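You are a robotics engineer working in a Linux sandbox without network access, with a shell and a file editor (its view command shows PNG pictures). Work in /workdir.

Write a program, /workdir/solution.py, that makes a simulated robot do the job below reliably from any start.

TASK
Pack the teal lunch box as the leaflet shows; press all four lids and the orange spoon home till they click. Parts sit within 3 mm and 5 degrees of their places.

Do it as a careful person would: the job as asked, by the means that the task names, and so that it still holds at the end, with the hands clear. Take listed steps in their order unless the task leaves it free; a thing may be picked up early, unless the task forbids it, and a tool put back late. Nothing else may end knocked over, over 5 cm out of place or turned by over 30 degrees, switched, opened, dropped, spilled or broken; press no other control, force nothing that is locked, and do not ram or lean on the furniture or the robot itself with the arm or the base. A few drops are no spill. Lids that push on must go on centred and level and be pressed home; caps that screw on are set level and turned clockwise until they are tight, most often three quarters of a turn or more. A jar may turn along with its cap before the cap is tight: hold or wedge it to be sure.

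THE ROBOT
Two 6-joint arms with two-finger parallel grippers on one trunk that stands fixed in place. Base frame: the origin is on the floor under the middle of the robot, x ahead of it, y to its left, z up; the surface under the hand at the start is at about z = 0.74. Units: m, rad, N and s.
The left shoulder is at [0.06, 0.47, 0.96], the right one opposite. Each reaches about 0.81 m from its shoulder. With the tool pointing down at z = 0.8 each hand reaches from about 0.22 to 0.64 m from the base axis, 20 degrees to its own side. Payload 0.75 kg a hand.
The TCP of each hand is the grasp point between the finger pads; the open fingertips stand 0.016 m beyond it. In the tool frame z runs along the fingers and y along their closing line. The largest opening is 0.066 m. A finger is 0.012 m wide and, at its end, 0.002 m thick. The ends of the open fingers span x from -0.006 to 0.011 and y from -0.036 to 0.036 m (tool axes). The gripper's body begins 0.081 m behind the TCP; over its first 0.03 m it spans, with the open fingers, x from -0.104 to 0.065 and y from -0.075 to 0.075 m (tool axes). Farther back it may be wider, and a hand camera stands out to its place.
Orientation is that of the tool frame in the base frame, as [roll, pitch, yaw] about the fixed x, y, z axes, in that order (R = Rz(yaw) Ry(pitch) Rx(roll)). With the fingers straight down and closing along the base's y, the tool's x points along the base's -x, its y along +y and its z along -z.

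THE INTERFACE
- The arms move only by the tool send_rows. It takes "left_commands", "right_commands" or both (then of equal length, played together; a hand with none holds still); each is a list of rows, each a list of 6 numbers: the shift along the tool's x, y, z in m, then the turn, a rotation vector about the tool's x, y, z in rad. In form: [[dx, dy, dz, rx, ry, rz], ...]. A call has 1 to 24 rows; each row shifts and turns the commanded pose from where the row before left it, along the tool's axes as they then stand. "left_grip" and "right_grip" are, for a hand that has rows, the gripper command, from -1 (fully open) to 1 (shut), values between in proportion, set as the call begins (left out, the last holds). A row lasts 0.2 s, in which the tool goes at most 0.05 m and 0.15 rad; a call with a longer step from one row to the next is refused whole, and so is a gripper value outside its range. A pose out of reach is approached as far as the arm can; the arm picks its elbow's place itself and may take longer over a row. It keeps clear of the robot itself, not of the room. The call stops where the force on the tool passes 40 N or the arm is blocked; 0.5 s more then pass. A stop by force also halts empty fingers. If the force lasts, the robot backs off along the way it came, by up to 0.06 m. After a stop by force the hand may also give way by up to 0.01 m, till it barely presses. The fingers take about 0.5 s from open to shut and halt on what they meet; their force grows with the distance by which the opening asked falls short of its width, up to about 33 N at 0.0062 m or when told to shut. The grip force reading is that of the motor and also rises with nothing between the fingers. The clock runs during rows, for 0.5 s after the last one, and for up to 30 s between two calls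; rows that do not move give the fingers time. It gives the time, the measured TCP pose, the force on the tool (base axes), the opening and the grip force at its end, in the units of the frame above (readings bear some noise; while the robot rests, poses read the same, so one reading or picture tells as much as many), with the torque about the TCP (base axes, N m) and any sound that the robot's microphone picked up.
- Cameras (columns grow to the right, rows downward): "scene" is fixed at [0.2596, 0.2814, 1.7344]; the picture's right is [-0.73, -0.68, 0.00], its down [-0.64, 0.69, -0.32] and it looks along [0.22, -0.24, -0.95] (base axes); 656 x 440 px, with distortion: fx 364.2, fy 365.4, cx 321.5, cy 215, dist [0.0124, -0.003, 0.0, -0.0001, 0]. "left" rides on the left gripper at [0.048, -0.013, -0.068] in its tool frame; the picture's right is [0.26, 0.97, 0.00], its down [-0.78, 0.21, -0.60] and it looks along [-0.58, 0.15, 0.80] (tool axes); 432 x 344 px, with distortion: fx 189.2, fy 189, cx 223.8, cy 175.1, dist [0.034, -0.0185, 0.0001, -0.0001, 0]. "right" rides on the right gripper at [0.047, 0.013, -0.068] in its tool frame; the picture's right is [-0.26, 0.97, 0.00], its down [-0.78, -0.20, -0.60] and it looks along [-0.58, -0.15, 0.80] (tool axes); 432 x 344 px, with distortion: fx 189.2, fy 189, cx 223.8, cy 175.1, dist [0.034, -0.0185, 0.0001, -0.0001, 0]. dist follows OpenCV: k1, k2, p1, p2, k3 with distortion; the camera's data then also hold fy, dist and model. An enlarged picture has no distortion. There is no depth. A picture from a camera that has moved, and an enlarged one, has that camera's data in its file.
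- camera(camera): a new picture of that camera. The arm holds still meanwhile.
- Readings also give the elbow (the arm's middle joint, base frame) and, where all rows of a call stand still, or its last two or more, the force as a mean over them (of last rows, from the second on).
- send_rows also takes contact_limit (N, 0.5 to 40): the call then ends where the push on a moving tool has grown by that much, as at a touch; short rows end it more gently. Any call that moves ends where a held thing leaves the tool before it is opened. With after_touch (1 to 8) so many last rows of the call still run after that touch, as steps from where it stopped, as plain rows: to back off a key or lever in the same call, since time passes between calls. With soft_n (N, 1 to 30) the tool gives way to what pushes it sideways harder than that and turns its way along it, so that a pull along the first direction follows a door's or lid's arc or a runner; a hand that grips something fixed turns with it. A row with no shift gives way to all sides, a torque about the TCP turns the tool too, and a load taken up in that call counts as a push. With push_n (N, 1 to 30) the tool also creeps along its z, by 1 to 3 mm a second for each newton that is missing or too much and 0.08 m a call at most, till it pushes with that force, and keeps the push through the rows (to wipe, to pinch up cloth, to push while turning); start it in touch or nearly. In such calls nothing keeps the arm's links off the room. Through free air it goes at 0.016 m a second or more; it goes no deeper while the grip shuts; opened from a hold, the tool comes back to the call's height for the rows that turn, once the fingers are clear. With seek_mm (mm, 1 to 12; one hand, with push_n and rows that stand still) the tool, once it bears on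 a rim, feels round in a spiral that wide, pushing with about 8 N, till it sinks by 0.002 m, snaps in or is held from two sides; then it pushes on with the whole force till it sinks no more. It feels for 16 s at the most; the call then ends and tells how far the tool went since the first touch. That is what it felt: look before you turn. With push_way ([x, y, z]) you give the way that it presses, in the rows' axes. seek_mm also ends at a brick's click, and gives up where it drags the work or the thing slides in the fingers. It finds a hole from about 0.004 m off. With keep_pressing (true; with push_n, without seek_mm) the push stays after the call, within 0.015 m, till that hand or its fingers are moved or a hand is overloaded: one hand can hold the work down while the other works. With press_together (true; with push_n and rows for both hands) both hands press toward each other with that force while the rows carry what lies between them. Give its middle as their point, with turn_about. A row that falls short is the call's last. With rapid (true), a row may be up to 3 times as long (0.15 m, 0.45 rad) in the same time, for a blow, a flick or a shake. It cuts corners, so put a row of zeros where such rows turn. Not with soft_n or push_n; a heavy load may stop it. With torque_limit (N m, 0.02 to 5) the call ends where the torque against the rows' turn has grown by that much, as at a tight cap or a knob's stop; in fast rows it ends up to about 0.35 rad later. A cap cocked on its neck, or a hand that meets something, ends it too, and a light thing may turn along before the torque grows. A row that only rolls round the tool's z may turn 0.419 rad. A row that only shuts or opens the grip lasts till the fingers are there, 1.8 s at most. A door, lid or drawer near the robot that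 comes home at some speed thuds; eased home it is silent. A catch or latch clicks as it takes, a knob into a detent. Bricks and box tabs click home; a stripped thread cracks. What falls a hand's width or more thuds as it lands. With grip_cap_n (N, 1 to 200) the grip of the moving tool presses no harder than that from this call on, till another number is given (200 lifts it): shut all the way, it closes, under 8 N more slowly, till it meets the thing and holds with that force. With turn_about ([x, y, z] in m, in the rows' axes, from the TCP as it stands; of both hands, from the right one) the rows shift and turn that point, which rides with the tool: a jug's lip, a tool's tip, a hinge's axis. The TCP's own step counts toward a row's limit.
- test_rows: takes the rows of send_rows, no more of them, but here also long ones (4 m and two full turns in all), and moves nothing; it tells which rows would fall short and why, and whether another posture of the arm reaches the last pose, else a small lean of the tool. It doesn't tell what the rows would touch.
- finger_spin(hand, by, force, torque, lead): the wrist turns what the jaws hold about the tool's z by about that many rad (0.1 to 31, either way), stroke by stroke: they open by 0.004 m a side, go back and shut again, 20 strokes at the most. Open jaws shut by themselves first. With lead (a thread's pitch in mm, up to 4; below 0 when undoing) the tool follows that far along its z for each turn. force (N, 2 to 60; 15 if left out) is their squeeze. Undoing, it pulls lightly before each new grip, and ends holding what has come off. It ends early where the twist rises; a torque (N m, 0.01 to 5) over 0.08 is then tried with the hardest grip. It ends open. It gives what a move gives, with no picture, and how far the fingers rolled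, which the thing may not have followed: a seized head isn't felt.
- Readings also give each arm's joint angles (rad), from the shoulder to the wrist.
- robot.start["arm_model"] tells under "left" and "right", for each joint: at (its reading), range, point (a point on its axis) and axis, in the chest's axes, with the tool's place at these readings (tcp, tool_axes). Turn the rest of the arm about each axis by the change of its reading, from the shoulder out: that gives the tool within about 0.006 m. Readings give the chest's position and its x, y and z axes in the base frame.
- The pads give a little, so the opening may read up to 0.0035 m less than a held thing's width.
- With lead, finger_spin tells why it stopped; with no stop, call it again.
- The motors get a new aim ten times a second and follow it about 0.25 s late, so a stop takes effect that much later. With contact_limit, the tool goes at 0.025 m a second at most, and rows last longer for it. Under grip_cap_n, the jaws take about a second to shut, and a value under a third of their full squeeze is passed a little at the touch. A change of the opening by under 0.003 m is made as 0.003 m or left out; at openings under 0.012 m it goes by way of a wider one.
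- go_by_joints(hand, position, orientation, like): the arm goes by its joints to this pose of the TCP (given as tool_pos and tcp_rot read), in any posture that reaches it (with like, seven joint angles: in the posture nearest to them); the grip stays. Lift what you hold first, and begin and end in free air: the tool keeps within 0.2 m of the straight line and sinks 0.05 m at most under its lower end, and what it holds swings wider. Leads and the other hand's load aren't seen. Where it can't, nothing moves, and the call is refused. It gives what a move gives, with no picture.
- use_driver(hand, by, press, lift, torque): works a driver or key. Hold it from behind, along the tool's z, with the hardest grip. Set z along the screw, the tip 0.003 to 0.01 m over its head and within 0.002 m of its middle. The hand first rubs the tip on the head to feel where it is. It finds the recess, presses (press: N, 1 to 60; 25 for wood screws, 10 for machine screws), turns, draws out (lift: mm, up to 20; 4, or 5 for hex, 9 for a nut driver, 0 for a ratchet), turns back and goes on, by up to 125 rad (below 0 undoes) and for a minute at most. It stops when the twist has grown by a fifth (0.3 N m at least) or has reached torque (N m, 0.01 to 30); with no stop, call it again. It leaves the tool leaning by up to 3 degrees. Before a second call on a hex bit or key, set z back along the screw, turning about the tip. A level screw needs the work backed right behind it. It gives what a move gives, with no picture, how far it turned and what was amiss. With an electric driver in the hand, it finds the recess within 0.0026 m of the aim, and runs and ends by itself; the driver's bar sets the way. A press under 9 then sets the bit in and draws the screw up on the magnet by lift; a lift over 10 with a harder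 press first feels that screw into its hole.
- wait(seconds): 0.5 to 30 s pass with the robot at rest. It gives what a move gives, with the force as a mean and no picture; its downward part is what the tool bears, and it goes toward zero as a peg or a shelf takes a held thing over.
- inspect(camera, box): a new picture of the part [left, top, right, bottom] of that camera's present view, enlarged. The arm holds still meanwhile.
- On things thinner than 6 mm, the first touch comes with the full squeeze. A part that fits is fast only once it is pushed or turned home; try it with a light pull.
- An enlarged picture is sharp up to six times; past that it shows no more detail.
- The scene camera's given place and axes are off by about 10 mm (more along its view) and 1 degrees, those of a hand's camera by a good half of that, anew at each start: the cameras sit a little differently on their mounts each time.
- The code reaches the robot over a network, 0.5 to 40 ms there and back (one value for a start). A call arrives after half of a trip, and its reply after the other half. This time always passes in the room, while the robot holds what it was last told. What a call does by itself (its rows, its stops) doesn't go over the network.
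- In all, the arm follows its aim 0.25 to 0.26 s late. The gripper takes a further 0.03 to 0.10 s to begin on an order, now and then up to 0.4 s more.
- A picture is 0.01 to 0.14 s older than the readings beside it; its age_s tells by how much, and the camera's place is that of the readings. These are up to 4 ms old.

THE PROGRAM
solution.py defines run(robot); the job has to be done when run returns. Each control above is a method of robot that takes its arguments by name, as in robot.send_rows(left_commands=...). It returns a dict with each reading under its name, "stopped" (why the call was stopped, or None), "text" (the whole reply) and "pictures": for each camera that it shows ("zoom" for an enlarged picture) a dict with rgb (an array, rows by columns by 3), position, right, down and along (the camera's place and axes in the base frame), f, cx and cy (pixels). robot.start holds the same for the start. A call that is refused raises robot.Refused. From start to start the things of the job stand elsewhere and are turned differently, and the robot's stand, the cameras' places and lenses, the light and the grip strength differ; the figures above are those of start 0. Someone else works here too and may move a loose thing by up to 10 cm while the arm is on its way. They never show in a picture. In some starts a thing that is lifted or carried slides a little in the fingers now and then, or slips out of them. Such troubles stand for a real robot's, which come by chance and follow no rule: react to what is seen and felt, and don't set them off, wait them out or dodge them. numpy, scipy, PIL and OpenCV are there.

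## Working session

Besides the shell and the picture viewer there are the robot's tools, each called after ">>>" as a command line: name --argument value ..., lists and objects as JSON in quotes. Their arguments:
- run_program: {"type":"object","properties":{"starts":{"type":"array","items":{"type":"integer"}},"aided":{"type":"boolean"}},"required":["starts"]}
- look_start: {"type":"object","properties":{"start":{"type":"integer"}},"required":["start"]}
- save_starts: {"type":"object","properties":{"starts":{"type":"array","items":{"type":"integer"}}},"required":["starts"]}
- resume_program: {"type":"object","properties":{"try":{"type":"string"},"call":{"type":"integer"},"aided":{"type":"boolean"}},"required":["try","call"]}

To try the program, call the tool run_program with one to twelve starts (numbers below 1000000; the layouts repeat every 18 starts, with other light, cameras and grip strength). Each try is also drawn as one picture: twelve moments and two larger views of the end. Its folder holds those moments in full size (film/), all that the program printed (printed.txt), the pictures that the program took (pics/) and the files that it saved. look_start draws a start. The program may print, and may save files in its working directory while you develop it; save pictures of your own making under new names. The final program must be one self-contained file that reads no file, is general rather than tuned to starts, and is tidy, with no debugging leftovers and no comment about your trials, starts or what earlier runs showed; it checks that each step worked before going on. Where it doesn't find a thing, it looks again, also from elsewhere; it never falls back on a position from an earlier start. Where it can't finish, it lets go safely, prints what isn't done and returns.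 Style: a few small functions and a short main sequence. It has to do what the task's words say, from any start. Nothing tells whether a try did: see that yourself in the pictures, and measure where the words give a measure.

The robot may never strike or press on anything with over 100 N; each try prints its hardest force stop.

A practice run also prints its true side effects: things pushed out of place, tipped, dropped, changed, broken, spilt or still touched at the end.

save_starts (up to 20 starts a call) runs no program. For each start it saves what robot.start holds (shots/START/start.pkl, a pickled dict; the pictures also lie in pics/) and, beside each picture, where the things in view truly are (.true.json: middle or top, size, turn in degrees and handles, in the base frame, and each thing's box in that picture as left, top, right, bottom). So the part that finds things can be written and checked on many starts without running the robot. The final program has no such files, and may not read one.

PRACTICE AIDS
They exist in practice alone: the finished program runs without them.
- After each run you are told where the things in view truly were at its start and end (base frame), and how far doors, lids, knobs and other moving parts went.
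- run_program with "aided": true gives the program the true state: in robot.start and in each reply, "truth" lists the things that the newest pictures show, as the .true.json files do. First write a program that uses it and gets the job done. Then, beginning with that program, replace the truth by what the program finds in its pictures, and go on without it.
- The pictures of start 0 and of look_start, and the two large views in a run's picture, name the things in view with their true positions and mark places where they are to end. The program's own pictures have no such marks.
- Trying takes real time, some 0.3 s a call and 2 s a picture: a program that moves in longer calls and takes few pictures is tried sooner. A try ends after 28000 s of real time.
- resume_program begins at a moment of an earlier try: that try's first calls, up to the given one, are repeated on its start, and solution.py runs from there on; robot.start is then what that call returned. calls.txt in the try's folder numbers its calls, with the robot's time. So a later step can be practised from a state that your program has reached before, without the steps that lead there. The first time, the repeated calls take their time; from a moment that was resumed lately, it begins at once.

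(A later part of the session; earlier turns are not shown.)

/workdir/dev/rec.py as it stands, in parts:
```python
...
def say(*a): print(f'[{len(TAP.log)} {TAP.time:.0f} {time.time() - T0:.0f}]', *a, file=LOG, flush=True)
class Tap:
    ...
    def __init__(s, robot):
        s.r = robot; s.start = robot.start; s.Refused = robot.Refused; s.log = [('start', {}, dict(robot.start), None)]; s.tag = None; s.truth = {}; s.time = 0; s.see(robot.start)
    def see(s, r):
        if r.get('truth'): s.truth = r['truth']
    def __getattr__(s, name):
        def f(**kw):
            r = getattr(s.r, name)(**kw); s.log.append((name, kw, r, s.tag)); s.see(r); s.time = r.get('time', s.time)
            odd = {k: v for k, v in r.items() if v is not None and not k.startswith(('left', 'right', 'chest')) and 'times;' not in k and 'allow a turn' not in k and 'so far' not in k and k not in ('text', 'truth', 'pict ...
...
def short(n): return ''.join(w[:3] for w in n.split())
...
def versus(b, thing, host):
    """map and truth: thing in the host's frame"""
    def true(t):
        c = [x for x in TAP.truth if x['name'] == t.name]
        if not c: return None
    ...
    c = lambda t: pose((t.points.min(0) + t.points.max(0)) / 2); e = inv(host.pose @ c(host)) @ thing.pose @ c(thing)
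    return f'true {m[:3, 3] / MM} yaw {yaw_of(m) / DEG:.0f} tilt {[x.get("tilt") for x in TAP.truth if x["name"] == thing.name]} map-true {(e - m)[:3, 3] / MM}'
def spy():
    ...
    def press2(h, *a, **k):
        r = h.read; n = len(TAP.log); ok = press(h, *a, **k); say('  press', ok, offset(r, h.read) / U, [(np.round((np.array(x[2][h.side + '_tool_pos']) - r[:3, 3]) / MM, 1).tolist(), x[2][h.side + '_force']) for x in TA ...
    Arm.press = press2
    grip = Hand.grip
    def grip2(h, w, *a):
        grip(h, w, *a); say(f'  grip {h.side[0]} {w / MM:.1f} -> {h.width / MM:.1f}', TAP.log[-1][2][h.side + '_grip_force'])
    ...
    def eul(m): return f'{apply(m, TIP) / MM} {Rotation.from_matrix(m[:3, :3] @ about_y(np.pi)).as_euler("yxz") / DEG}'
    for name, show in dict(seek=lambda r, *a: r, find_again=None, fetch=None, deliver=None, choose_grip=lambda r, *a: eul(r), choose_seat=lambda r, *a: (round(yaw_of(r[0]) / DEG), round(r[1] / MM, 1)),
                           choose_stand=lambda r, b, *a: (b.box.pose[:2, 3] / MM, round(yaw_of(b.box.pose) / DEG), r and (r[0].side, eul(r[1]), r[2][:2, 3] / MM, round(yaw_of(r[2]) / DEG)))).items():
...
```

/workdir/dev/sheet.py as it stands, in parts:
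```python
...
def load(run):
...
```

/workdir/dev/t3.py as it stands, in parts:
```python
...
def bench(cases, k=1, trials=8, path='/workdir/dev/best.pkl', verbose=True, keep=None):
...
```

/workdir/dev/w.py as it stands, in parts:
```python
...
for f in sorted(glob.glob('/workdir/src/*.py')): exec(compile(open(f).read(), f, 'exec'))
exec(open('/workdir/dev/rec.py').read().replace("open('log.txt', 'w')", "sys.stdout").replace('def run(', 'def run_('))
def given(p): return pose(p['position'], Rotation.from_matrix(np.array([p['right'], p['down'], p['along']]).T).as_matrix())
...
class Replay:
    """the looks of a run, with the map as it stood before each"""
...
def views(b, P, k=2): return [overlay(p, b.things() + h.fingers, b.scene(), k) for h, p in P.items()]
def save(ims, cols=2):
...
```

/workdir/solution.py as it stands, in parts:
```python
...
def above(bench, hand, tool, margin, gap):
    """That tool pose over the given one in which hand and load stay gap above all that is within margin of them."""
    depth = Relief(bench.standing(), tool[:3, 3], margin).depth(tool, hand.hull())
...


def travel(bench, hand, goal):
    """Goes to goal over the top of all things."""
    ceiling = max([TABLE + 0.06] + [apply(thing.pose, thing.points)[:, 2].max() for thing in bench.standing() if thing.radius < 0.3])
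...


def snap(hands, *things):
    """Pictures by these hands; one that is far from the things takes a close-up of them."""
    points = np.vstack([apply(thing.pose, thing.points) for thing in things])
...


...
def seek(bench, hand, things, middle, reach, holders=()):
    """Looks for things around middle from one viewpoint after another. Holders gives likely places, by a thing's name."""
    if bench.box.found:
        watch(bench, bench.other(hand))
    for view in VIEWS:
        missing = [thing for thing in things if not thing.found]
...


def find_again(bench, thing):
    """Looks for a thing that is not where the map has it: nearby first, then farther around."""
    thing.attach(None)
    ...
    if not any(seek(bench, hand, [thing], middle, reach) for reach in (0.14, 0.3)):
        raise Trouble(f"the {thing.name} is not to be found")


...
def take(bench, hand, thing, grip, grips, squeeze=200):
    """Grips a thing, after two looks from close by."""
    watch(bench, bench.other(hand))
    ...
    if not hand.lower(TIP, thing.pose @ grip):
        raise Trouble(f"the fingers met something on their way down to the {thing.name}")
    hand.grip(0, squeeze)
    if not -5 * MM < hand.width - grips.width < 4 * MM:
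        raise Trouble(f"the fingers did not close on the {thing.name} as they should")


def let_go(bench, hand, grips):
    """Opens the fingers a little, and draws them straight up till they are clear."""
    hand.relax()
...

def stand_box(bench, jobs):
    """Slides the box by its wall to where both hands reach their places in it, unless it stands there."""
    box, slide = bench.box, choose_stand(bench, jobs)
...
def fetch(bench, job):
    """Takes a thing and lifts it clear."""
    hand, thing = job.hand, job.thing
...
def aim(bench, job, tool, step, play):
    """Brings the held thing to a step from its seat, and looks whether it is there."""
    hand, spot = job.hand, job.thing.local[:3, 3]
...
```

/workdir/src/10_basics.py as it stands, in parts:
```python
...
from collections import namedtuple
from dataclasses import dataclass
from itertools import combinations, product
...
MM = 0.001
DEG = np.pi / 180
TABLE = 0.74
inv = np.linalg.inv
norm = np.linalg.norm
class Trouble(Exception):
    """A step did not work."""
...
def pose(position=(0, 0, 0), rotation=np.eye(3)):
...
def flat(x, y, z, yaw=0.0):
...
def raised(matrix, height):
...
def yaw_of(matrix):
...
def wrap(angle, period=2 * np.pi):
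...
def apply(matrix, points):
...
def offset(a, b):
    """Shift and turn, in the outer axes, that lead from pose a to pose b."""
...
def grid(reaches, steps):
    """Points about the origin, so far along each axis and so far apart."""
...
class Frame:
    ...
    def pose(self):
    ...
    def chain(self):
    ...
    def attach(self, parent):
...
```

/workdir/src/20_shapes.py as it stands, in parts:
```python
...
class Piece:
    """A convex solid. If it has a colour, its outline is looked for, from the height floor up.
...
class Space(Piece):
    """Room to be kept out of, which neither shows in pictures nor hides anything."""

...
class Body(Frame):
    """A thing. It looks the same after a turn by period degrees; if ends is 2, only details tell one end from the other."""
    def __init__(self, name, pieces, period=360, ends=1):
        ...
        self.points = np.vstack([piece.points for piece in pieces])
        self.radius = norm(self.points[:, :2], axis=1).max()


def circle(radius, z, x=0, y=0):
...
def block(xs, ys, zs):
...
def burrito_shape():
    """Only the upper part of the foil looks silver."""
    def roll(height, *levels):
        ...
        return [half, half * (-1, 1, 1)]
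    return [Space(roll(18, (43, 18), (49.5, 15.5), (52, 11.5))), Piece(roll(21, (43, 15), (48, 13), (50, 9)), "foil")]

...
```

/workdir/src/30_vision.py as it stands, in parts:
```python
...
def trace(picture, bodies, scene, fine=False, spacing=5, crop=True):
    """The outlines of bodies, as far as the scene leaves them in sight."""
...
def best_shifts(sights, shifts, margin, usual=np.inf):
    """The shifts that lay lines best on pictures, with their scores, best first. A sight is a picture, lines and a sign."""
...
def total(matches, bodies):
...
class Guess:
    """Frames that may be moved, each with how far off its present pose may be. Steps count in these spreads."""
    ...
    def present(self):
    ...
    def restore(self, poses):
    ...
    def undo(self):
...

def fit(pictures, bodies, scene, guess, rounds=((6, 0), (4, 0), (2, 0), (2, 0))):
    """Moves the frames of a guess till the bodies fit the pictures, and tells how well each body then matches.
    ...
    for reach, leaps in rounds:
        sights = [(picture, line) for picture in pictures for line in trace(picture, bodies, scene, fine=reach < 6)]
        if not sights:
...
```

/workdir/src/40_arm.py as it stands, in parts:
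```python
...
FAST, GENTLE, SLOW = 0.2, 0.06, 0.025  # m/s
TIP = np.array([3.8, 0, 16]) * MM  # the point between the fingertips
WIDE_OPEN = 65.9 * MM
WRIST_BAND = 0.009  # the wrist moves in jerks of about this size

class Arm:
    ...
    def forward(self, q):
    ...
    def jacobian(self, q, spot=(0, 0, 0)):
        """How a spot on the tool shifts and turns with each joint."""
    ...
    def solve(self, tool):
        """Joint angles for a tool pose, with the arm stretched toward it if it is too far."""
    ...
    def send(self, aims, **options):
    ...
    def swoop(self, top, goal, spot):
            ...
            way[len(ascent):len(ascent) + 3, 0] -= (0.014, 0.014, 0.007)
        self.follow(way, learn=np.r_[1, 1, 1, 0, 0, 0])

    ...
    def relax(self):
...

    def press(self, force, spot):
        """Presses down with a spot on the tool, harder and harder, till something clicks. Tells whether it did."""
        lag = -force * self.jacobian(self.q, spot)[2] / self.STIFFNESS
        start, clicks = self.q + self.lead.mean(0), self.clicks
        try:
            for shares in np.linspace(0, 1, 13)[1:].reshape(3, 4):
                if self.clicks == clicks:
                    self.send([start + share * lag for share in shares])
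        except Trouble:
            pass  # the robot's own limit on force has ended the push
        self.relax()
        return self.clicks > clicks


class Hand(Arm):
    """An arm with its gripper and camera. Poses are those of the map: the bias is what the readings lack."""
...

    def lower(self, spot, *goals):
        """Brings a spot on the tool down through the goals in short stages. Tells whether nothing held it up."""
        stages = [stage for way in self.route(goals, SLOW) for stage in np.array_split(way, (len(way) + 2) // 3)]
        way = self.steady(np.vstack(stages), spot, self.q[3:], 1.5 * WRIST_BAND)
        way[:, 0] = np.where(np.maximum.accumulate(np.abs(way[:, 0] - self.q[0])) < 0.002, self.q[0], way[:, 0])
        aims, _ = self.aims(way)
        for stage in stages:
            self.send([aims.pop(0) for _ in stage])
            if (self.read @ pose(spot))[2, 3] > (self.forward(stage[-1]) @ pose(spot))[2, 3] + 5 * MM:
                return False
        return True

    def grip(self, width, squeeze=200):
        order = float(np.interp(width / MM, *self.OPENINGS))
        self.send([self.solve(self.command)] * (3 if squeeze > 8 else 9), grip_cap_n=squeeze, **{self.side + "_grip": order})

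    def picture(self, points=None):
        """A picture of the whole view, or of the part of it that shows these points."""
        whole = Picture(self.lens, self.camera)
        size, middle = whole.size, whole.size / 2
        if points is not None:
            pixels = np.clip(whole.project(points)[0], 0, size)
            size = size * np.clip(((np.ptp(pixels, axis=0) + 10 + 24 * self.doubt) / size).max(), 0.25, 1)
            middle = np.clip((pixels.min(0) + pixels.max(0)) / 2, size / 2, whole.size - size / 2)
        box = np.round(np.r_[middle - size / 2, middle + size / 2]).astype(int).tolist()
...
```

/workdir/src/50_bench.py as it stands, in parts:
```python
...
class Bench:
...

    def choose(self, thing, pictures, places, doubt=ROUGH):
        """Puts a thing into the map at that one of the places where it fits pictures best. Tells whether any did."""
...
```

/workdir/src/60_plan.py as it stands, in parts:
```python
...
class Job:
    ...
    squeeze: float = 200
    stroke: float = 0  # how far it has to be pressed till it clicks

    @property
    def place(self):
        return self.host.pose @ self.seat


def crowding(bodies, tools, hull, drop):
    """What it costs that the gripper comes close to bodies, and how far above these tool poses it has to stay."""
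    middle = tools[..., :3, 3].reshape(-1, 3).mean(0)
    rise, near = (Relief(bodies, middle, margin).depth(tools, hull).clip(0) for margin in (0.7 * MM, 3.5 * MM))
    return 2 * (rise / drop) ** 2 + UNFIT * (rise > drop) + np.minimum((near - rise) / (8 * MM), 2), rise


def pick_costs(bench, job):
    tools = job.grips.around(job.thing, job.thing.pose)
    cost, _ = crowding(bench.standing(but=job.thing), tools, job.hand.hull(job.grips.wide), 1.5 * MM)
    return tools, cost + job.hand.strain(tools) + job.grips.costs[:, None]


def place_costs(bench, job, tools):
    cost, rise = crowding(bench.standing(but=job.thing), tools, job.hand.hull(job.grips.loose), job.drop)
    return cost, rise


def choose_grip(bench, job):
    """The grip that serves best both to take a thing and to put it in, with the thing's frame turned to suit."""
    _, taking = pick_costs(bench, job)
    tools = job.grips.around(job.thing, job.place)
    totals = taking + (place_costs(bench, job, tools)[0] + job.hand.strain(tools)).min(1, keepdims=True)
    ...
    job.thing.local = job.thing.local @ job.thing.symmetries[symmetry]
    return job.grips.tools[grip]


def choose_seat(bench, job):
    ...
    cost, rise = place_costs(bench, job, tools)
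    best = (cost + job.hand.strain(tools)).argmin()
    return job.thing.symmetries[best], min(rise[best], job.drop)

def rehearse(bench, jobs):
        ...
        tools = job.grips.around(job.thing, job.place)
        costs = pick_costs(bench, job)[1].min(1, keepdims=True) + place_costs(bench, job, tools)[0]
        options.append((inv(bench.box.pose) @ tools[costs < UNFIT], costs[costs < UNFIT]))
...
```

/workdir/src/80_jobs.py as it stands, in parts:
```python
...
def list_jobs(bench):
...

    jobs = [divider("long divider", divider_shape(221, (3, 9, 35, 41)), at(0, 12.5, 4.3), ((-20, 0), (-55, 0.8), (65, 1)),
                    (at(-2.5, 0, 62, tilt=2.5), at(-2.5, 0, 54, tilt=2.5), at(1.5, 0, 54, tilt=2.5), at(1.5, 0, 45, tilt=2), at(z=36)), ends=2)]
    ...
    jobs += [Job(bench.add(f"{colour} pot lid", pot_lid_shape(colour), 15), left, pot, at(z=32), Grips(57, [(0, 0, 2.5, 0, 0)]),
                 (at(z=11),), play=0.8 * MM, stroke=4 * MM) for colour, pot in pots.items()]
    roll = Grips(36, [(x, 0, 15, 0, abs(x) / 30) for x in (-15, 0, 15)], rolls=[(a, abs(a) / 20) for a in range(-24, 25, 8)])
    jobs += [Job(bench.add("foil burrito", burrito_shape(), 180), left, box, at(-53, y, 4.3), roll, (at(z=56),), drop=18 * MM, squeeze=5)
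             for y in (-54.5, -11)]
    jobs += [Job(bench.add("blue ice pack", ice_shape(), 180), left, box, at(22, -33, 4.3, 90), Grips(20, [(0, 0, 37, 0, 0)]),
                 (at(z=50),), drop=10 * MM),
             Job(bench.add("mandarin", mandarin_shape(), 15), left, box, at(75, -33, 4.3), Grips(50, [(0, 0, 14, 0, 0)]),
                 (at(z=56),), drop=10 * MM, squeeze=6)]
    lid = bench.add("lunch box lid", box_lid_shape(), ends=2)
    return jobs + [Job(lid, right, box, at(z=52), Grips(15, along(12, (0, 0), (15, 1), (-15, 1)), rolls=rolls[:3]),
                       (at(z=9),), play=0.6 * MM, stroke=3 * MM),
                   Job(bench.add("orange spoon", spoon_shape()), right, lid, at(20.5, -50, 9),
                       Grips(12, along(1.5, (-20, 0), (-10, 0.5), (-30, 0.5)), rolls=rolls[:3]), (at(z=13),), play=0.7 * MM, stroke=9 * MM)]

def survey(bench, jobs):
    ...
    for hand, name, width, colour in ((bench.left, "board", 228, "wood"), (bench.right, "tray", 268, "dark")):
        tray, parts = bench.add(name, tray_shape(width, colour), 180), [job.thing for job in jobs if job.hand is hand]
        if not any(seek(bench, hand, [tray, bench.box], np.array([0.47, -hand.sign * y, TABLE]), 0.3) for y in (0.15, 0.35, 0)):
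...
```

```bash
cd /workdir; python3 - <<'EOF'
def sub(f, a, b, n=1):
    s=open(f).read(); assert s.count(a)>=1, (f,a); open(f,'w').write(s.replace(a,b) if n==0 else s.replace(a,b,n))
f='src/20_shapes.py'
sub(f,'''    """Only the upper part of the foil looks silver."""''','''    """Only the upper part of the foil looks silver; the rest mirrors what is around it."""''')
sub(f,'''    return [Space(roll(18, (43, 18), (49.5, 15.5), (52, 11.5))), Piece(roll(21, (43, 15), (48, 13), (50, 9)), "foil")]''',
'''    return [Space(roll(18, (39.5, 18.6), (49.7, 15.1), (53.3, 4)), "any"), Piece(roll(21, (43, 15), (48, 13), (50, 9)), "foil")]''')
sub(f,'''"""Room to be kept out of, which neither shows in pictures nor hides anything."""''','''"""Room to be kept out of, which hides nothing."""''')
sub(f,'''        self.radius = norm(self.points[:, :2], axis=1).max()
''','''        self.radius = norm(self.points[:, :2], axis=1).max()
        self.middle = np.array([0, 0, self.points[:, 2].max() / 2])
''')
f='src/40_arm.py'
s=open(f).read()
a=s.index('    def press(self, force, spot):'); b=s.index('class Hand(Arm):')
s=s[:a]+'''    def press(self, force, spot):
        """Presses down with a spot on the tool, harder and harder, till something clicks or gives way."""
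        lag = -self.jacobian(self.q, spot)[2] / self.STIFFNESS
        start, clicks, height = self.q + self.lead.mean(0), self.clicks, apply(self.read, spot)[2]
        try:
            for newtons in np.arange(4, force + 1, 4):
                self.send([start + (newtons - 2) * lag, start + newtons * lag])
                if self.clicks > clicks or apply(self.read, spot)[2] < height - 18 * MM:
                    break
        except Trouble:
            pass  # the robot's own limit on force has ended the push
        self.relax()


'''+s[b:]
a=s.index('    def lower(self, spot, *goals):'); b=s.index('    def grip(self, width')
s=s[:a]+'''    def lower(self, spot, *goals):
        """Brings a spot on the tool down through the goals in short stages. Tells whether nothing held it up."""
        stages = [stage for way in self.route(goals, SLOW) for stage in np.array_split(way, (len(way) + 1) // 2)]
        way = self.steady(np.vstack(stages), spot, self.q[3:], 1.5 * WRIST_BAND)
        way[:, 0] = np.where(np.maximum.accumulate(np.abs(way[:, 0] - self.q[0])) < 0.002, self.q[0], way[:, 0])
        aims, trim = self.aims(way)[0], np.zeros(6)
        for stage in stages:
            self.send([aims.pop(0) + trim for _ in stage])
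            miss = apply(self.forward(stage[-1]), spot) - apply(self.read, spot)
            if miss[2] < -5 * MM:
                return False
            trim[:3] += 0.6 * np.linalg.solve(self.jacobian(self.q, spot)[:3, :3], miss)
        return True

    def creep(self, goal, spot, play):
        """Corrects in small steps where a spot on the tool has come to."""
        for _ in range(3):
            if norm(apply(self.tool.pose, spot) - apply(goal, spot)) > play:
                self.follow(self.steady(self.route([goal], SLOW)[0], spot, self.q[3:], 2 * WRIST_BAND), learn=ARM_JOINTS)

    def holds(self, width):
        return max(width - 5 * MM, 0.9 * MM) < self.width < width + 4 * MM

'''+s[b:]
s=s.replace("self.follow(way, learn=np.r_[1, 1, 1, 0, 0, 0])","self.follow(way, learn=ARM_JOINTS)")
s=s.replace("WRIST_BAND = 0.009","ARM_JOINTS = np.array([1, 1, 1, 0, 0, 0])\nWRIST_BAND = 0.009")
open(f,'w').write(s)

f='src/50_bench.py'
s=open(f).read()
a=s.index('    def choose(self, thing')
s=s[:a]+'''    def choose(self, thing, pictures, places, doubt=ROUGH, least=0.55, lead=0):
        """Puts a thing into the map at that one of the places where it fits pictures best; the first has a lead.

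        Gives the number of that place, from 1, or 0 if the thing has less than the least share of hits at all of them.
        """
        results, family, before = [], self.family(thing), (thing.local, thing.found)
        thing.found = True
        for number, thing.local in enumerate(places, 1):
            guess = Guess({thing: doubt, **{hand.tool: hand.spread() for hand in pictures}})
            match = total(fit(pictures.values(), family, self.scene(), guess), family)
            if match.share > least:
                results.append((match.merit + lead * (number == 1), number, guess.present()))
            guess.undo()
        if not results:
            thing.local, thing.found = before
            return 0
        _, number, poses = max(results, key=lambda result: result[0])
        guess.restore(poses)
        return number

    def has_slid(self, hand, pictures):
        """Tells whether a load has slid or swung between the fingers, and if so follows it in the map."""
        thing, before, axes, trials = hand.load, hand.load.local, hand.tool.pose[:3, :3], []
        shifts = grid((21 * MM, 0, 21 * MM), 1.5 * MM) @ axes.T
        for swing in range(-24, 25, 6):
            thing.local = pose(TIP) @ at(tilt=swing) @ pose(-TIP) @ before
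            sights = [(picture, trace(picture, [thing], self.scene()), 1) for picture in pictures.values()]
            best, scores = best_shifts(sights, shifts, 2.5, 20 * MM)
            trials.append((scores[0] - abs(swing) / 400, pose(best[0] @ axes) @ thing.local))
        thing.local, trials = before, sorted(trials, key=lambda trial: -trial[0])
        return self.choose(thing, pictures, [before] + [place for _, place in trials[:3]], HELD, 0.4, lead=12) > 1
'''
open(f,'w').write(s)

f='src/60_plan.py'
sub(f,'''    stroke: float = 0  # how far it has to be pressed till it clicks

    @property
    def place(self):
        return self.host.pose @ self.seat
''','''    stroke: float = 0  # how far it has to be pressed till it clicks
    push: float = 0  # how hard it is pressed while it is still held
    origin: tuple = None  # what it was taken from, and its pose on that
    clicked: bool = False

    @property
    def place(self):
        return self.host.pose @ self.seat

    def misfit(self):
        """How far the thing is from its seat: sideways, upward and in its tilt."""
        thing, relative = self.thing, inv(self.place) @ self.thing.pose
        x, y, z = apply(relative, thing.middle) - thing.middle
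        twist = abs(wrap(yaw_of(relative), thing.period)) * thing.radius * (thing.period > np.pi / 2)
        return np.hypot(np.hypot(x, y), 0.7 * twist), z, np.arccos(min(relative[2, 2], 1))

    def seated(self):
        aside, height, tilt = self.misfit()
        return aside < 2.4 * MM and height < self.stroke + 4 * MM and tilt < 6 * DEG

    def done(self):
        return self.clicked if self.stroke else self.thing.parent is self.host and self.seated()
''')
sub(f,'''    cost, rise = crowding(bench.standing(but=job.thing), tools, job.hand.hull(job.grips.loose), job.drop)
    return cost, rise
''','''    return crowding(bench.standing(but=job.thing), tools, job.hand.hull(job.grips.loose), job.drop)
''')
sub(f,'''def pick_costs(bench, job):
    tools = job.grips.around(job.thing, job.thing.pose)
    cost, _ = crowding(bench.standing(but=job.thing), tools, job.hand.hull(job.grips.wide), 1.5 * MM)
    return tools, cost + job.hand.strain(tools) + job.grips.costs[:, None]
''','''def pick_costs(bench, job):
    tools, packed = job.grips.around(job.thing, job.thing.pose), bench.box in job.thing.chain()
    hull = job.hand.hull(job.grips.loose if packed else job.grips.wide)
    cost, rise = crowding(bench.standing(but=job.thing), tools, hull, job.drop if packed else 1.5 * MM)
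    return cost + job.hand.strain(tools) + job.grips.costs[:, None], rise
''')
sub(f,'''    _, taking = pick_costs(bench, job)
''','''    taking, rises = pick_costs(bench, job)
''')
sub(f,'''    return job.grips.tools[grip]
''','''    return raised(job.grips.tools[grip], rises[grip, symmetry])
''')
sub(f,"costs = pick_costs(bench, job)[1].min(1","costs = pick_costs(bench, job)[0].min(1")
sub(f,'''    best = (cost + job.hand.strain(tools)).argmin()
    return job''','''    cost = cost + job.hand.strain(tools)
    best = cost.argmin()
    if cost[best] >= UNFIT:
        raise Trouble("its place can't be reached as it is held")
    return job''')
sub('src/10_basics.py','from dataclasses import dataclass','from dataclasses import dataclass, replace')
EOF
cat > src/70_work.py <<'EOF'


# ---------------------------------------------------------------- moving and looking

VIEWS = ((0.55, 65, 0), (0.42, 72, 25), (0.42, 55, -25), (0.45, 85, 0))  # distance, elevation and bearing


def above(bench, hand, tool, margin, gap):
    """That tool pose over the given one in which hand and load stay gap above all that is within margin of them."""
    depth = Relief(bench.standing(), tool[:3, 3], margin).depth(tool, hand.hull())
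    return raised(tool, max(depth + gap, 0))


def travel(bench, hand, goal):
    """Goes to goal over the top of all things."""
    tops = [apply(thing.pose, thing.points)[:, 2].max() for thing in bench.standing() if thing.radius < 0.3]
    ceiling, hull = max(tops + [TABLE + 0.06]) + 0.025, hand.hull()
    start, end = (raised(tool, max(ceiling - apply(tool, hull)[:, 2].min(), 0)) for tool in (hand.tool.pose, goal))
    hand.go(start, end, goal, speed=FAST)


def snap(hands, *things):
    """Pictures by these hands; one that is far from the things takes a close-up of them."""
    points = np.vstack([apply(thing.pose, thing.points) for thing in things])
    return {hand: hand.picture(points if norm(points.mean(0) - hand.tool.pose[:3, 3]) > 0.2 else None) for hand in hands}


def watch(bench, hand):
    """Takes an empty hand aside, to where its camera has the box in view."""
    goal = hand.view(bench.box.pose[:3, 3] + (0, 0, 0.12), 0.39, 29)
    if not hand.load and norm(offset(hand.tool.pose, goal)[:3]) > 0.04:
        travel(bench, hand, goal)
        if bench.box.found:
            bench.adjust(snap([hand], bench.box), bench.box)


def seek(bench, hand, things, middle, reach, holders=()):
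    """Looks for things around middle from one viewpoint after another. Holders gives likely places, by a thing's name."""
    for view in VIEWS:
        missing = [thing for thing in things if not thing.found]
        if not missing:
            break
        travel(bench, hand, hand.view(middle, *view))
        if not hand.mount_known:
            hand.find_mount()
        pictures = {hand: hand.picture(middle + grid((reach, reach, 0), reach))}
        bench.adjust(pictures)
        for thing in missing:
            likely = [place for place in dict(holders).get(thing.name, ()) if len(bench.vacant(thing, place[None, :3, 3]))]
            if not bench.choose(thing, pictures, likely, STANDING, 0.3):
                bench.choose(thing, pictures, bench.candidates(thing, pictures[hand], middle, reach))
            if thing.found and thing.radius > 0.1:
                bench.adjust(pictures, loose={thing: STANDING if likely else ROUGH})
    return all(thing.found for thing in things)


def find_again(bench, thing):
    """Looks for a thing that is not where the map has it: nearby first, then farther around."""
    thing.attach(None)
    thing.found, middle = False, thing.pose[:3, 3] * (1, 1, 0) + (0, 0, TABLE)
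    hand = min(bench.hands, key=lambda hand: norm(hand.shoulder - middle) + (hand.load is not None))
    watch(bench, bench.other(hand))
    hand.grip(WIDE_OPEN)
    if not any(seek(bench, hand, [thing], middle, reach) for reach in (0.14, 0.3)):
        raise Trouble(f"the {thing.name} is not to be found")
    if thing is not bench.box and (np.abs(inv(bench.box.pose) @ thing.pose)[:2, 3] < (0.11, 0.075)).all():
        thing.attach(bench.box)


def require(bench, matches, thing, least):
    """Counts a thing as lost unless it and what it carries have shown in the pictures."""
    if max(matches[thing].share, total(matches, bench.family(thing)).share) < least:
        thing.found = False
        raise Trouble(f"the {thing.name} is not where it was")


# ---------------------------------------------------------------- handling things

def take(bench, hand, thing, grip, grips, squeeze=200):
    """Grips a thing, after two looks from close by."""
    watch(bench, bench.other(hand))
    hand.grip(WIDE_OPEN)
    travel(bench, hand, above(bench, hand, thing.pose @ grip, 25 * MM, 25 * MM))
    for _ in range(2):
        pictures = snap([hand], thing)
        require(bench, bench.adjust(pictures, thing), thing, 0.4)
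        if thing.ends > 1 and bench.choose(thing, pictures, [thing.local, thing.local @ at(yaw=180)], PACKED, lead=10) > 1:
            raise Trouble(f"the {thing.name} lies the other way round")
        gate = above(bench, hand, thing.pose @ grip, 7 * MM, 6 * MM)
        if hand.miss(gate, TIP) > 1.5 * MM:
            hand.approach(raised(gate, 12 * MM), gate, TIP, 1.5 * MM)
    hand.grip(grips.loose if bench.box in thing.chain()[1:] else grips.wide)
    if not hand.lower(TIP, thing.pose @ grip):
        raise Trouble(f"the fingers met something on their way down to the {thing.name}")
    hand.creep(thing.pose @ grip, TIP, 2 * MM)
    hand.grip(0, squeeze)
    if not hand.holds(grips.width):
        raise Trouble(f"the fingers did not close on the {thing.name} as they should")


def let_go(bench, hand, grips):
    """Opens the fingers a little, and draws them straight up till they are clear."""
    hand.relax()
    hand.grip(grips.loose)
    hand.load = None
    hand.go(above(bench, hand, hand.tool.pose, 10 * MM, 20 * MM))


def stand_box(bench, jobs):
    """Slides the box by its wall to where both hands reach their places in it, unless it stands there."""
    box, slide = bench.box, choose_stand(bench, jobs)
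    if slide:
        hand, grip, stand = slide
        try:
            take(bench, hand, box, grip, WALL_GRIPS)
            box.attach(hand.tool)
            hand.go(stand @ inv(box.local))
        finally:
            box.local, box.parent = flat(*box.pose[:2, 3], TABLE, yaw_of(box.pose)), None
            let_go(bench, hand, WALL_GRIPS)
        find_again(bench, box)


def fetch(bench, job):
    """Takes a thing and lifts it clear."""
    hand, thing = job.hand, job.thing
    grip = choose_grip(bench, job)
    take(bench, hand, thing, grip, job.grips, job.squeeze)
    if bench.box not in thing.chain():
        job.origin = thing.parent or Body("table", [Space(block((0, 1), (0, 1), (0, 1)))]), thing.local
    thing.attach(hand.tool)
    thing.local[1, 3] = inv(grip)[1, 3]
    hand.load = thing
    hand.go(raised(hand.tool.pose, 25 * MM), speed=SLOW)


def check_load(bench, job):
    """Sees how the held thing lies in the fingers and to its host."""
    hand, thing, base = job.hand, job.thing, job.host.chain()[-1]
    if not hand.holds(job.grips.width):
        raise Trouble(f"the {thing.name} has slipped out")
    pictures = snap(bench.hands, base, thing)
    matches = bench.adjust(pictures, base)
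    if matches[thing].share < 0.72 and bench.has_slid(hand, pictures):
        matches = bench.adjust(pictures, base)
    require(bench, matches, base, 0.25)


def aim(bench, job, tool, step, play):
    """Brings the held thing to a step from its seat, and looks whether it is there."""
    hand = job.hand
    for _ in range(3):
        spot = apply(job.thing.local, job.thing.middle)
        hand.approach(above(bench, hand, raised(tool(step), 12 * MM), 4 * MM, 8 * MM), tool(step), spot, play)
        check_load(bench, job)
        if hand.miss(tool(step), spot) < 1.4 * play:
            break


def insert(bench, job):
    """Brings the held thing to its first gate, and lowers it through the others. Tells whether it has got to its seat."""
    hand, thing, gate = job.hand, job.thing, job.gates[0]
    way_round, rise = choose_seat(bench, job)

    def tool(step):
        return job.place @ step @ way_round @ inv(thing.local)

    aim(bench, job, tool, raised(gate, (above(bench, hand, tool(gate), 6 * MM, 6 * MM) - tool(gate))[2, 3]), 2.5 * MM)
    aim(bench, job, tool, gate, job.play)
    spot = apply(thing.local, thing.middle)
    if job.soft:
        if not hand.lower(spot, *map(tool, job.gates[1:]), tool(pose((0, 0, rise + 3 * MM)))):
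            return False
        check_load(bench, job)
        hand.creep(tool(pose((0, 0, rise + 2 * MM))), spot, 1.2 * MM)
    hand.lower(spot, *map(tool, job.gates[1:] * (not job.soft)), tool(pose((0, 0, rise - 1.5 * MM))))
    check_load(bench, job)
    aside, height, _ = job.misfit()
    return aside < 3 * MM and height < rise + job.stroke + 3.5 * MM


def deliver(bench, job):
    """Puts the held thing on its seat, and lets go."""
    hand, thing, clicks = job.hand, job.thing, job.hand.clicks
    hover = job.place @ job.gates[0] @ choose_seat(bench, job)[0] @ inv(thing.local)
    travel(bench, hand, above(bench, hand, hover, 25 * MM, 25 * MM))
    check_load(bench, job)
    if not insert(bench, job):
        raise Trouble(f"the {thing.name} did not go down on to its seat")
    if job.push:
        hand.press(job.push, apply(thing.local, thing.middle))
    job.clicked = hand.clicks > clicks
    thing.attach(job.host)
    thing.local[2, 3] = job.seat[2, 3] + job.stroke * (not job.clicked)
    let_go(bench, hand, job.grips)


def check_seat(bench, job):
    """Looks where a thing has come to lie."""
    thing, base = job.thing, job.host.chain()[-1]
    job.hand.grip(WIDE_OPEN)
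    matches = bench.adjust(snap(bench.hands, base), base, {thing: RELEASED})
    if job.clicked:
        thing.local = job.seat @ at(yaw=yaw_of(inv(job.seat) @ thing.local) / DEG * (thing.period < np.pi))
        return
    require(bench, matches, thing, 0.3)
    if not job.seated():
        raise Trouble(f"the {thing.name} does not sit right")
    if not job.stroke:
        thing.local = flat(*apply(thing.local, thing.middle)[:2], job.seat[2, 3], yaw_of(thing.local))


def tamp(bench, job):
    """Presses a thing home with the shut fingertips."""
    hand, thing, clicks = job.hand, job.thing, job.hand.clicks
    top = apply(thing.pose, (*apply(job.grips.tools[0], TIP)[:2], thing.points[:, 2].max()))
    goal = pose(top - apply(hand.tool.pose, TIP)) @ hand.tool.pose
    hand.grip(0)
    hand.approach(raised(goal, 22 * MM), raised(goal, 10 * MM), TIP, 1.5 * MM)
    hand.lower(TIP, goal)
    hand.press(36, TIP)
    job.clicked = hand.clicks > clicks
    hand.go(above(bench, hand, hand.tool.pose, 10 * MM, 20 * MM))


def put_back(bench, job):
    """Sets the held thing down where it came from."""
    host, seat = job.origin
    deliver(bench, replace(job, host=host, seat=seat, gates=(at(z=22),), stroke=0, push=0))


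def recover(bench, job):
    """After a mishap: frees the hand from what it touches, and finds what has been lost."""
    hand, thing = job.hand, job.thing
    if hand.load and not hand.holds(job.grips.width):
        thing.attach(None)
        hand.load, thing.found = None, False
    if hand.load:
        hand.go(above(bench, hand, raised(hand.tool.pose, 10 * MM), 6 * MM, 10 * MM))
    else:
        hand.grip(max(hand.width + 3 * MM, job.grips.loose))
        hand.go(above(bench, hand, raised(hand.tool.pose, 30 * MM), 10 * MM, 20 * MM))
    if hand.load and not bench.box.found:
        travel(bench, hand, pose((0, -hand.sign * 0.2, 0.06)) @ hand.tool.pose)
    for lost in (bench.box, thing):
        if not lost.found:
            find_again(bench, lost)


def pack(bench, job, rest):
    """Gets one part on to its seat, in as many attempts as it takes. The rest are the jobs still to come."""
    for attempt in range(8):
        try:
            if attempt:
                recover(bench, job)
            if attempt == 4 and job.hand.load and job.origin:
                put_back(bench, job)
            if not job.hand.load:
                if attempt or job.thing.name == "long divider":
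                    stand_box(bench, [job] + rest)
                fetch(bench, job)
            deliver(bench, job)
            check_seat(bench, job)
            for _ in range(2):
                if not job.done():
                    tamp(bench, job)
                    check_seat(bench, job)
            if job.done():
                return
        except Trouble as trouble:
            print(f"{job.thing.name}: {trouble}")
    raise Trouble(f"the {job.thing.name} could not be packed")
EOF
python3 - <<'EOF'
def sub(f, a, b, n=1):
    s=open(f).read(); assert s.count(a)>=1, (f,a); open(f,'w').write(s.replace(a,b) if n==0 else s.replace(a,b,n))
f='/workdir/src/60_plan.py'
sub(f,"    origin: tuple","    soft: bool = False  # whether nothing guides it to its seat\n    origin: tuple")
f='/workdir/src/80_jobs.py'
sub(f,"(at(z=11),), play=0.8 * MM, stroke=4 * MM)","(at(z=11),), play=0.8 * MM, stroke=4 * MM, push=8)")
sub(f,'''box, at(-53, y, 4.3), roll, (at(z=56),), drop=18 * MM, squeeze=5)
             for y in (-54.5, -11)]''','''box, at(-53.2, y, 4.3), roll,
                 (at(0, inward, 56), at(0, inward, 28)), drop=18 * MM, squeeze=5, soft=True) for y, inward in ((-54.3, 7), (-10.8, -3))]''')
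sub(f,"at(22, -33, 4.3, 90)","at(22, -32.5, 4.3, 90)")
sub(f,"(at(z=50),), drop=10 * MM),","(at(z=50),), drop=10 * MM, soft=True),")
sub(f,"at(75, -33, 4.3)","at(75.2, -32.5, 4.3)")
sub(f,"drop=10 * MM, squeeze=6)","drop=10 * MM, squeeze=6, soft=True)")
sub(f,"Grips(15, along(12","Grips(16, along(12")
sub(f,"play=0.6 * MM, stroke=3 * MM)","play=0.6 * MM, stroke=3 * MM, push=32)")
sub(f,"play=0.7 * MM, stroke=9 * MM)","play=0.7 * MM, stroke=9 * MM, push=32)")
sub(f,'''        tray, parts = bench''','''        if bench.box.found:
            watch(bench, bench.other(hand))
        tray, parts = bench''')
f='/workdir/dev/rec.py'
sub(f,"            r = getattr(s.r, name)(**kw); s.log","            if s.time > s.limit: raise TimeoutError\n            r = getattr(s.r, name)(**kw); s.log")
sub(f,"s.time = 0; s.see","s.time = 0; s.limit = 1500; s.seen = {}; s.see")
sub(f,"say('  press', ok, offset(r, h.read) / U, [(np.round((np.array(x[2][h.side + '_tool_pos']) - r[:3, 3]) / MM, 1).tolist(), x[2][h.side + '_force']) for x in TAP.log[n:]])",
 "say('  press', offset(r, h.read) / U, ' '.join('%.1f:%.0f%s' % ((x[2][h.side + '_tool_pos'][2] - r[2, 3]) / MM, x[2][h.side + '_force'][2], '*' * bool(x[2].get('heard'))) for x in TAP.log[n:]))")
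sub(f,"    grip = Hand.grip\n","""    creep = Hand.creep
    def creep2(h, goal, spot, play):
        n = len(TAP.log); creep(h, goal, spot, play)
        if len(TAP.log) > n: say('  creep', len(TAP.log) - n, (apply(h.tool.pose, spot) - apply(goal, spot)) / MM)
    Hand.creep = creep2
    slid = Bench.has_slid
    def slid2(b, h, P):
        l = h.load.local; r = slid(b, h, P)
        if r: say('SLID', offset(l, h.load.local) / U)
        return r
    Bench.has_slid = slid2
    g['print'] = lambda *a: say('TROUBLE', *a)
    cs = g['check_seat']
    def cs2(b, job):
        try: cs(b, job)
        finally: say('END', job.thing.name, np.array(job.misfit()) / U[[0, 0, 3]], 'clicked' * job.clicked, versus(b, job.thing, b.box))
    g['check_seat'] = cs2
    grip = Hand.grip
""")
sub(f,"find_again=None,","find_again=None, tamp=None, put_back=None,")
sub(f,"    def true(t):\n        c = [x for x in TAP.truth if x['name'] == t.name]","    def true(t):\n        c = [x for x in TAP.truth if x['name'] == t.name] or getattr(TAP, 'seen', {}).get(t.name) if t is host else [x for x in TAP.truth if x['name'] == t.name]")
sub(f,"        if r.get('truth'): s.truth = r['truth']","        if r.get('truth'): s.truth = r['truth']; s.seen.update({x['name']: [x] for x in s.truth})")
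sub(f,"""tilt {[x.get("tilt") for x in TAP.truth if x["name"] == thing.name]}""","""tilt {[x.get("tilt") for x in TAP.truth if x["name"] == thing.name]}""")
f='/workdir/lg'
sub(f,"if w[0] in('fetch','deliver')","if w[0] in('fetch','deliver','tamp')")
EOF
cat > dev/e10.py <<'EOF'
SUBSETS = {15: (13, 14), 2: (13, 14), 10: (13, 14), 12: (3, 6, 13, 14), 3: (0, 1, 2), 7: (0, 1, 2), 4: (3, 5, 6, 8), 5: (0, 9, 10)}
def main(R):
    start = int(os.getcwd().split('start')[-1])
    b = Bench(R); jobs = list_jobs(b); R.limit = 420 if start in SUBSETS else 1500
    survey(b, jobs)
    for t in b.things()[:-4]:
        c = [x for x in R.start.get('truth', []) if x['name'] == t.name]
    say('survey', *[f'{short(t.name)} {versus(b, t, b.box).split("map-true")[-1]}' for t in b.things()[1:4]])
    jobs = [jobs[k] for k in SUBSETS.get(start, range(15))]
    if jobs[0].thing.name != 'long divider': stand_box(b, jobs)
    for k, job in enumerate(jobs):
        R.tag = job.thing.name
        pack(b, job, jobs[k + 1:])
    for h in b.hands: watch(b, h)
EOF
./mk dev/e10.py; ./p <<'EOF'
from w import *
import w
# slide test
R = Replay('013_start4')
for n in (46,57,128,182):
    b,jobs,P,focus,loose = R.at(n); h=b.left; M=b.adjust(P,focus,loose); l=h.load.local; t=time.time(); r=b.has_slid(h,P); print(n,M[h.load].share,r,offset(l,h.load.local)/U,time.time()-t)
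    M=b.adjust(P,focus,loose); print('  ',M[h.load].share,w.versus(b,h.load,b.box))
R = Replay('013_start5')
for n in (50,56,63,72,96,107,113,116,121,128,135,141,147):
    b,jobs,P,focus,loose = R.at(n); h=b.left
    for k in range(2): M=b.adjust(P,focus,loose)
    t=h.load or jobs[9+(n>113)].thing
    r=h.load and b.has_slid(h,P); print(n,round(M[t].share,2),r,w.versus(b,t,b.box))
EOF
```

```text
46 0.24074074074074073 True [ 7.93 -0.13 10.6   0.44  4.6  -0.23] 0.2620706558227539
   0.7603305785123967 true [-77.61  41.74  52.  ] yaw 130 tilt [3] map-true [ 0.3  -0.59  0.03]
57 0.125 True [ 5.87  0.26 11.07 -0.08 -0.66  0.02] 0.2548205852508545
   0.45263157894736844 true [-69.03  45.11  -5.  ] yaw 130 tilt [0] map-true [ 0.5  -0.85 -0.71]
128 0.8631578947368421 False [-0.07  0.02  0.14 -0.02  0.09  0.05] 0.22165608406066895
   0.8631578947368421 true [63.65 43.35 71.  ] yaw 30 tilt [2] map-true [ 1.54 -0.25 -0.71]
182 0.8073394495412844 False [-0.06  0.09  0.04  0.07 -0.06  0.02] 0.23588109016418457
   0.7850467289719626 true [-75.95  42.86  59.  ] yaw 64 tilt [2] map-true [-0.12  0.74 -1.17]
50 0.76 None true [-280.  -51.   -7.] yaw 20 tilt [2, 2] map-true [ 2.66 -5.65  0.1 ]
56 0.59 None true [-280.  -51.   -7.] yaw 20 tilt [2, 2] map-true [6.72 1.89 0.1 ]
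63 0.53 False true [-60. -53.  61.] yaw -2 tilt [2, 3] map-true [-0.26  0.    1.91]
72 0.62 False true [-52. -56.  45.] yaw -2 tilt [2, 3] map-true [-1.26  0.58  3.45]
96 0.53 False true [-55. -57.  40.] yaw -2 tilt [2, 8] map-true [ 0.09 -0.36  7.36]
107 0.73 False true [-56. -54.  -7.] yaw -1 tilt [2, 15] map-true [2.83 0.94 1.45]
113 0.88 None true [-56.   -57.03  -7.  ] yaw -1 tilt [2, 1] map-true [3.13 0.56 1.74]
116 0.75 None true [-283.1    53.95   -7.  ] yaw -1 tilt [2, 1] map-true [1.91 0.56 0.1 ]
121 0.78 None true [-283.1    53.95   -7.  ] yaw -1 tilt [2, 1] map-true [4.25 0.93 0.1 ]
128 0.63 False true [-57.22 -12.    62.  ] yaw -0 tilt [3, 1] map-true [-0.98  0.24  1.15]
135 0.69 False true [-53.2  -11.07  44.  ] yaw -0 tilt [2, 1] map-true [-0.43  0.49  4.31]
141 0.64 False true [-55.24 -13.04  -7.  ] yaw -0 tilt [1, 1] map-true [-0.05  0.61  0.67]
147 0.79 None true [-57.24 -13.    -7.  ] yaw -0 tilt [2, 2] map-true [ 0.74 -0.08  2.22]
```

```bash
cd /workdir; sed -i 's/fine=reach < 6)/fine=reach <= 10)/' src/30_vision.py; sed -i 's/rounds=((6, 0), (4, 0), (2, 0), (2, 0))/rounds=((11, 0), (6, 0), (4, 0), (2, 0))/' /dev/null; ./p <<'EOF'
from w import *
import w
R = Replay('013_start5'); ims=[]
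for n in (50,56,63,72,96,107,113,116,121,128,135,141,147):
    b,jobs,P,focus,loose = R.at(n); h=b.left
    for k in range(2): M=b.adjust(P,focus,loose)
    t=h.load or jobs[9+(n>113)].thing
    r=h.load and b.has_slid(h,P); print(n,round(M[t].share,2),r,w.versus(b,t,b.box), np.round(t.pose[:3,3]/MM), round(yaw_of(t.pose)/DEG,1))
    if n in(56,121,135,113): ims+=views(b,P)
save(ims,3)
EOF
```

```text
50 0.59 None true [-280.  -51.   -7.] yaw 20 tilt [2, 2] map-true [ 2.94 -5.84  0.1 ] [342. 299. 744.] -69.0
56 0.65 None true [-280.  -51.   -7.] yaw 20 tilt [2, 2] map-true [4.18 3.38 0.1 ] [343. 298. 744.] -68.9
63 0.54 False true [-60. -53.  61.] yaw -2 tilt [2, 3] map-true [-0.49 -0.55  1.69] [344.  81. 814.] -90.8
72 0.63 False true [-52. -56.  45.] yaw -2 tilt [2, 3] map-true [-1.67 -0.01  3.24] [342.  74. 799.] -90.4
96 0.43 False true [-55. -57.  40.] yaw -2 tilt [2, 8] map-true [ 0.14 -0.86  3.14] [339.  76. 794.] -92.0
107 0.69 False true [-56. -54.  -7.] yaw -1 tilt [2, 15] map-true [0.01 0.95 1.52] [342.  76. 745.] -90.6
113 0.86 None true [-56.   -57.03  -7.  ] yaw -1 tilt [2, 1] map-true [0.86 0.45 1.81] [336.  76. 746.] -90.6
116 0.7 None true [-283.1    53.95   -7.  ] yaw -1 tilt [2, 1] map-true [2.28 0.47 0.1 ] [441. 304. 744.] -89.6
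121 0.78 None true [-283.1    53.95   -7.  ] yaw -1 tilt [2, 1] map-true [4.03 0.78 0.1 ] [441. 304. 744.] -89.6
128 0.63 False true [-57.22 -12.    62.  ] yaw -0 tilt [3, 1] map-true [-0.9   0.17  1.19] [380.  78. 814.] -88.8
135 0.65 False true [-53.2  -11.07  44.  ] yaw -0 tilt [2, 1] map-true [-0.17 -0.49  2.56] [381.  74. 797.] -87.8
141 0.63 False true [-55.24 -13.04  -7.  ] yaw -0 tilt [1, 1] map-true [0.53 0.65 0.69] [380.  75. 745.] -88.4
147 0.63 None true [-57.24 -13.    -7.  ] yaw -0 tilt [2, 2] map-true [ 0.49 -0.31  0.58] [379.  77. 744.] -88.7sed: couldn't edit /dev/null: not a regular file
```

View /workdir/pics/a.png

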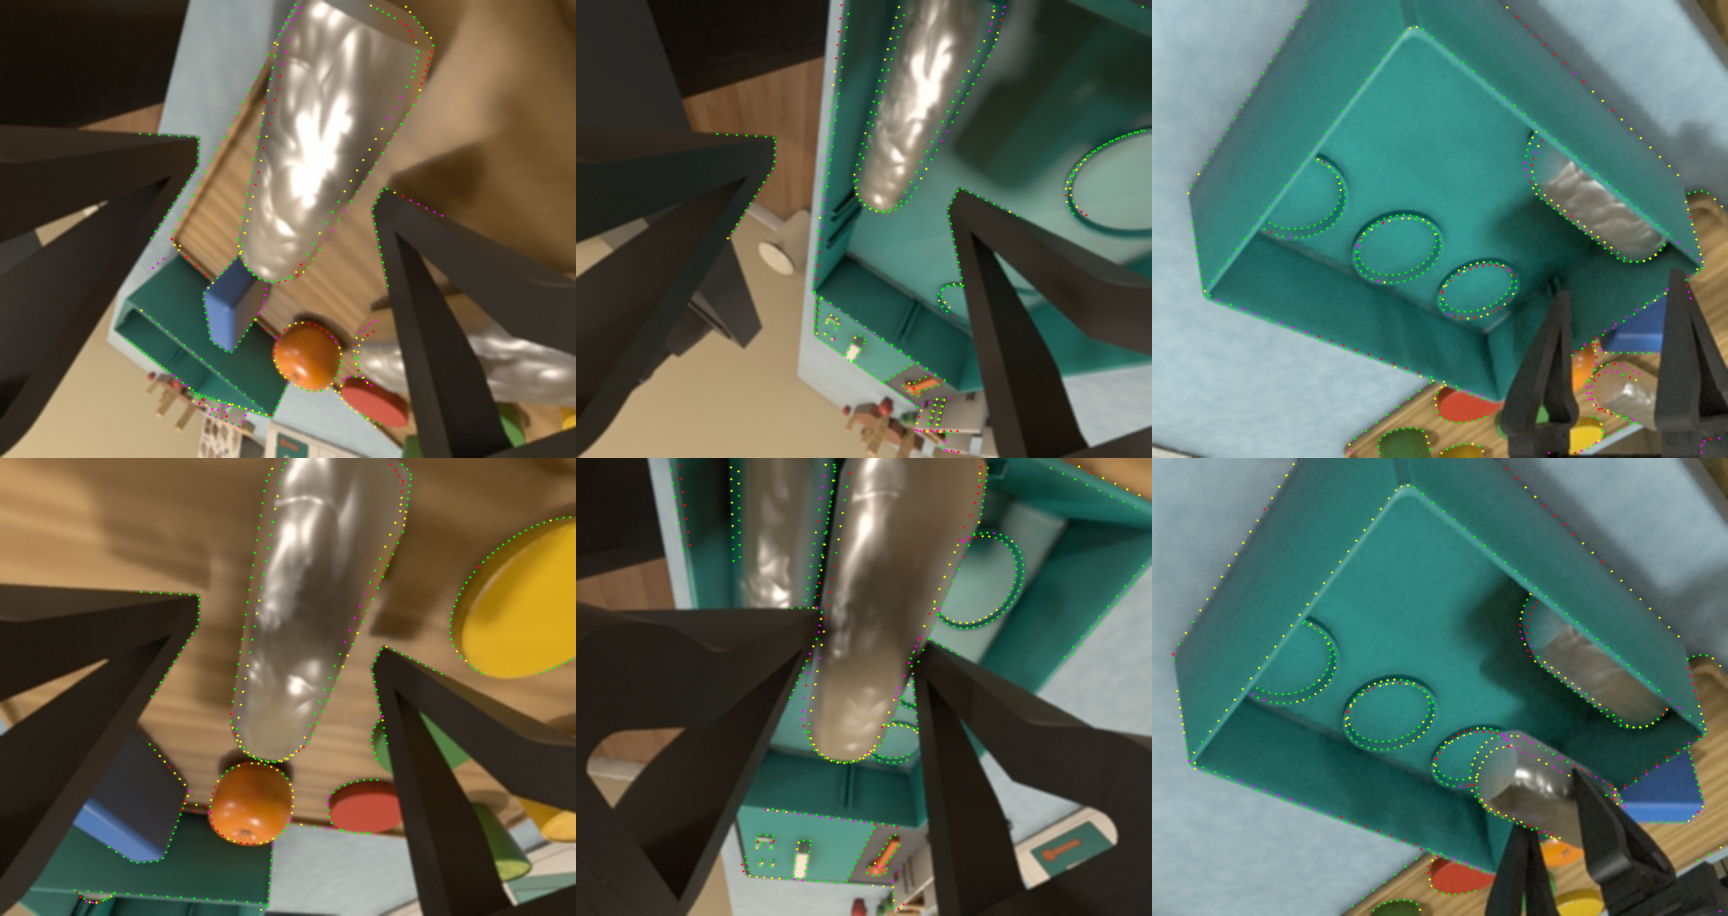

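```bash
cd /workdir; ./mk dev/e10.py
```

```text
(no output)
```

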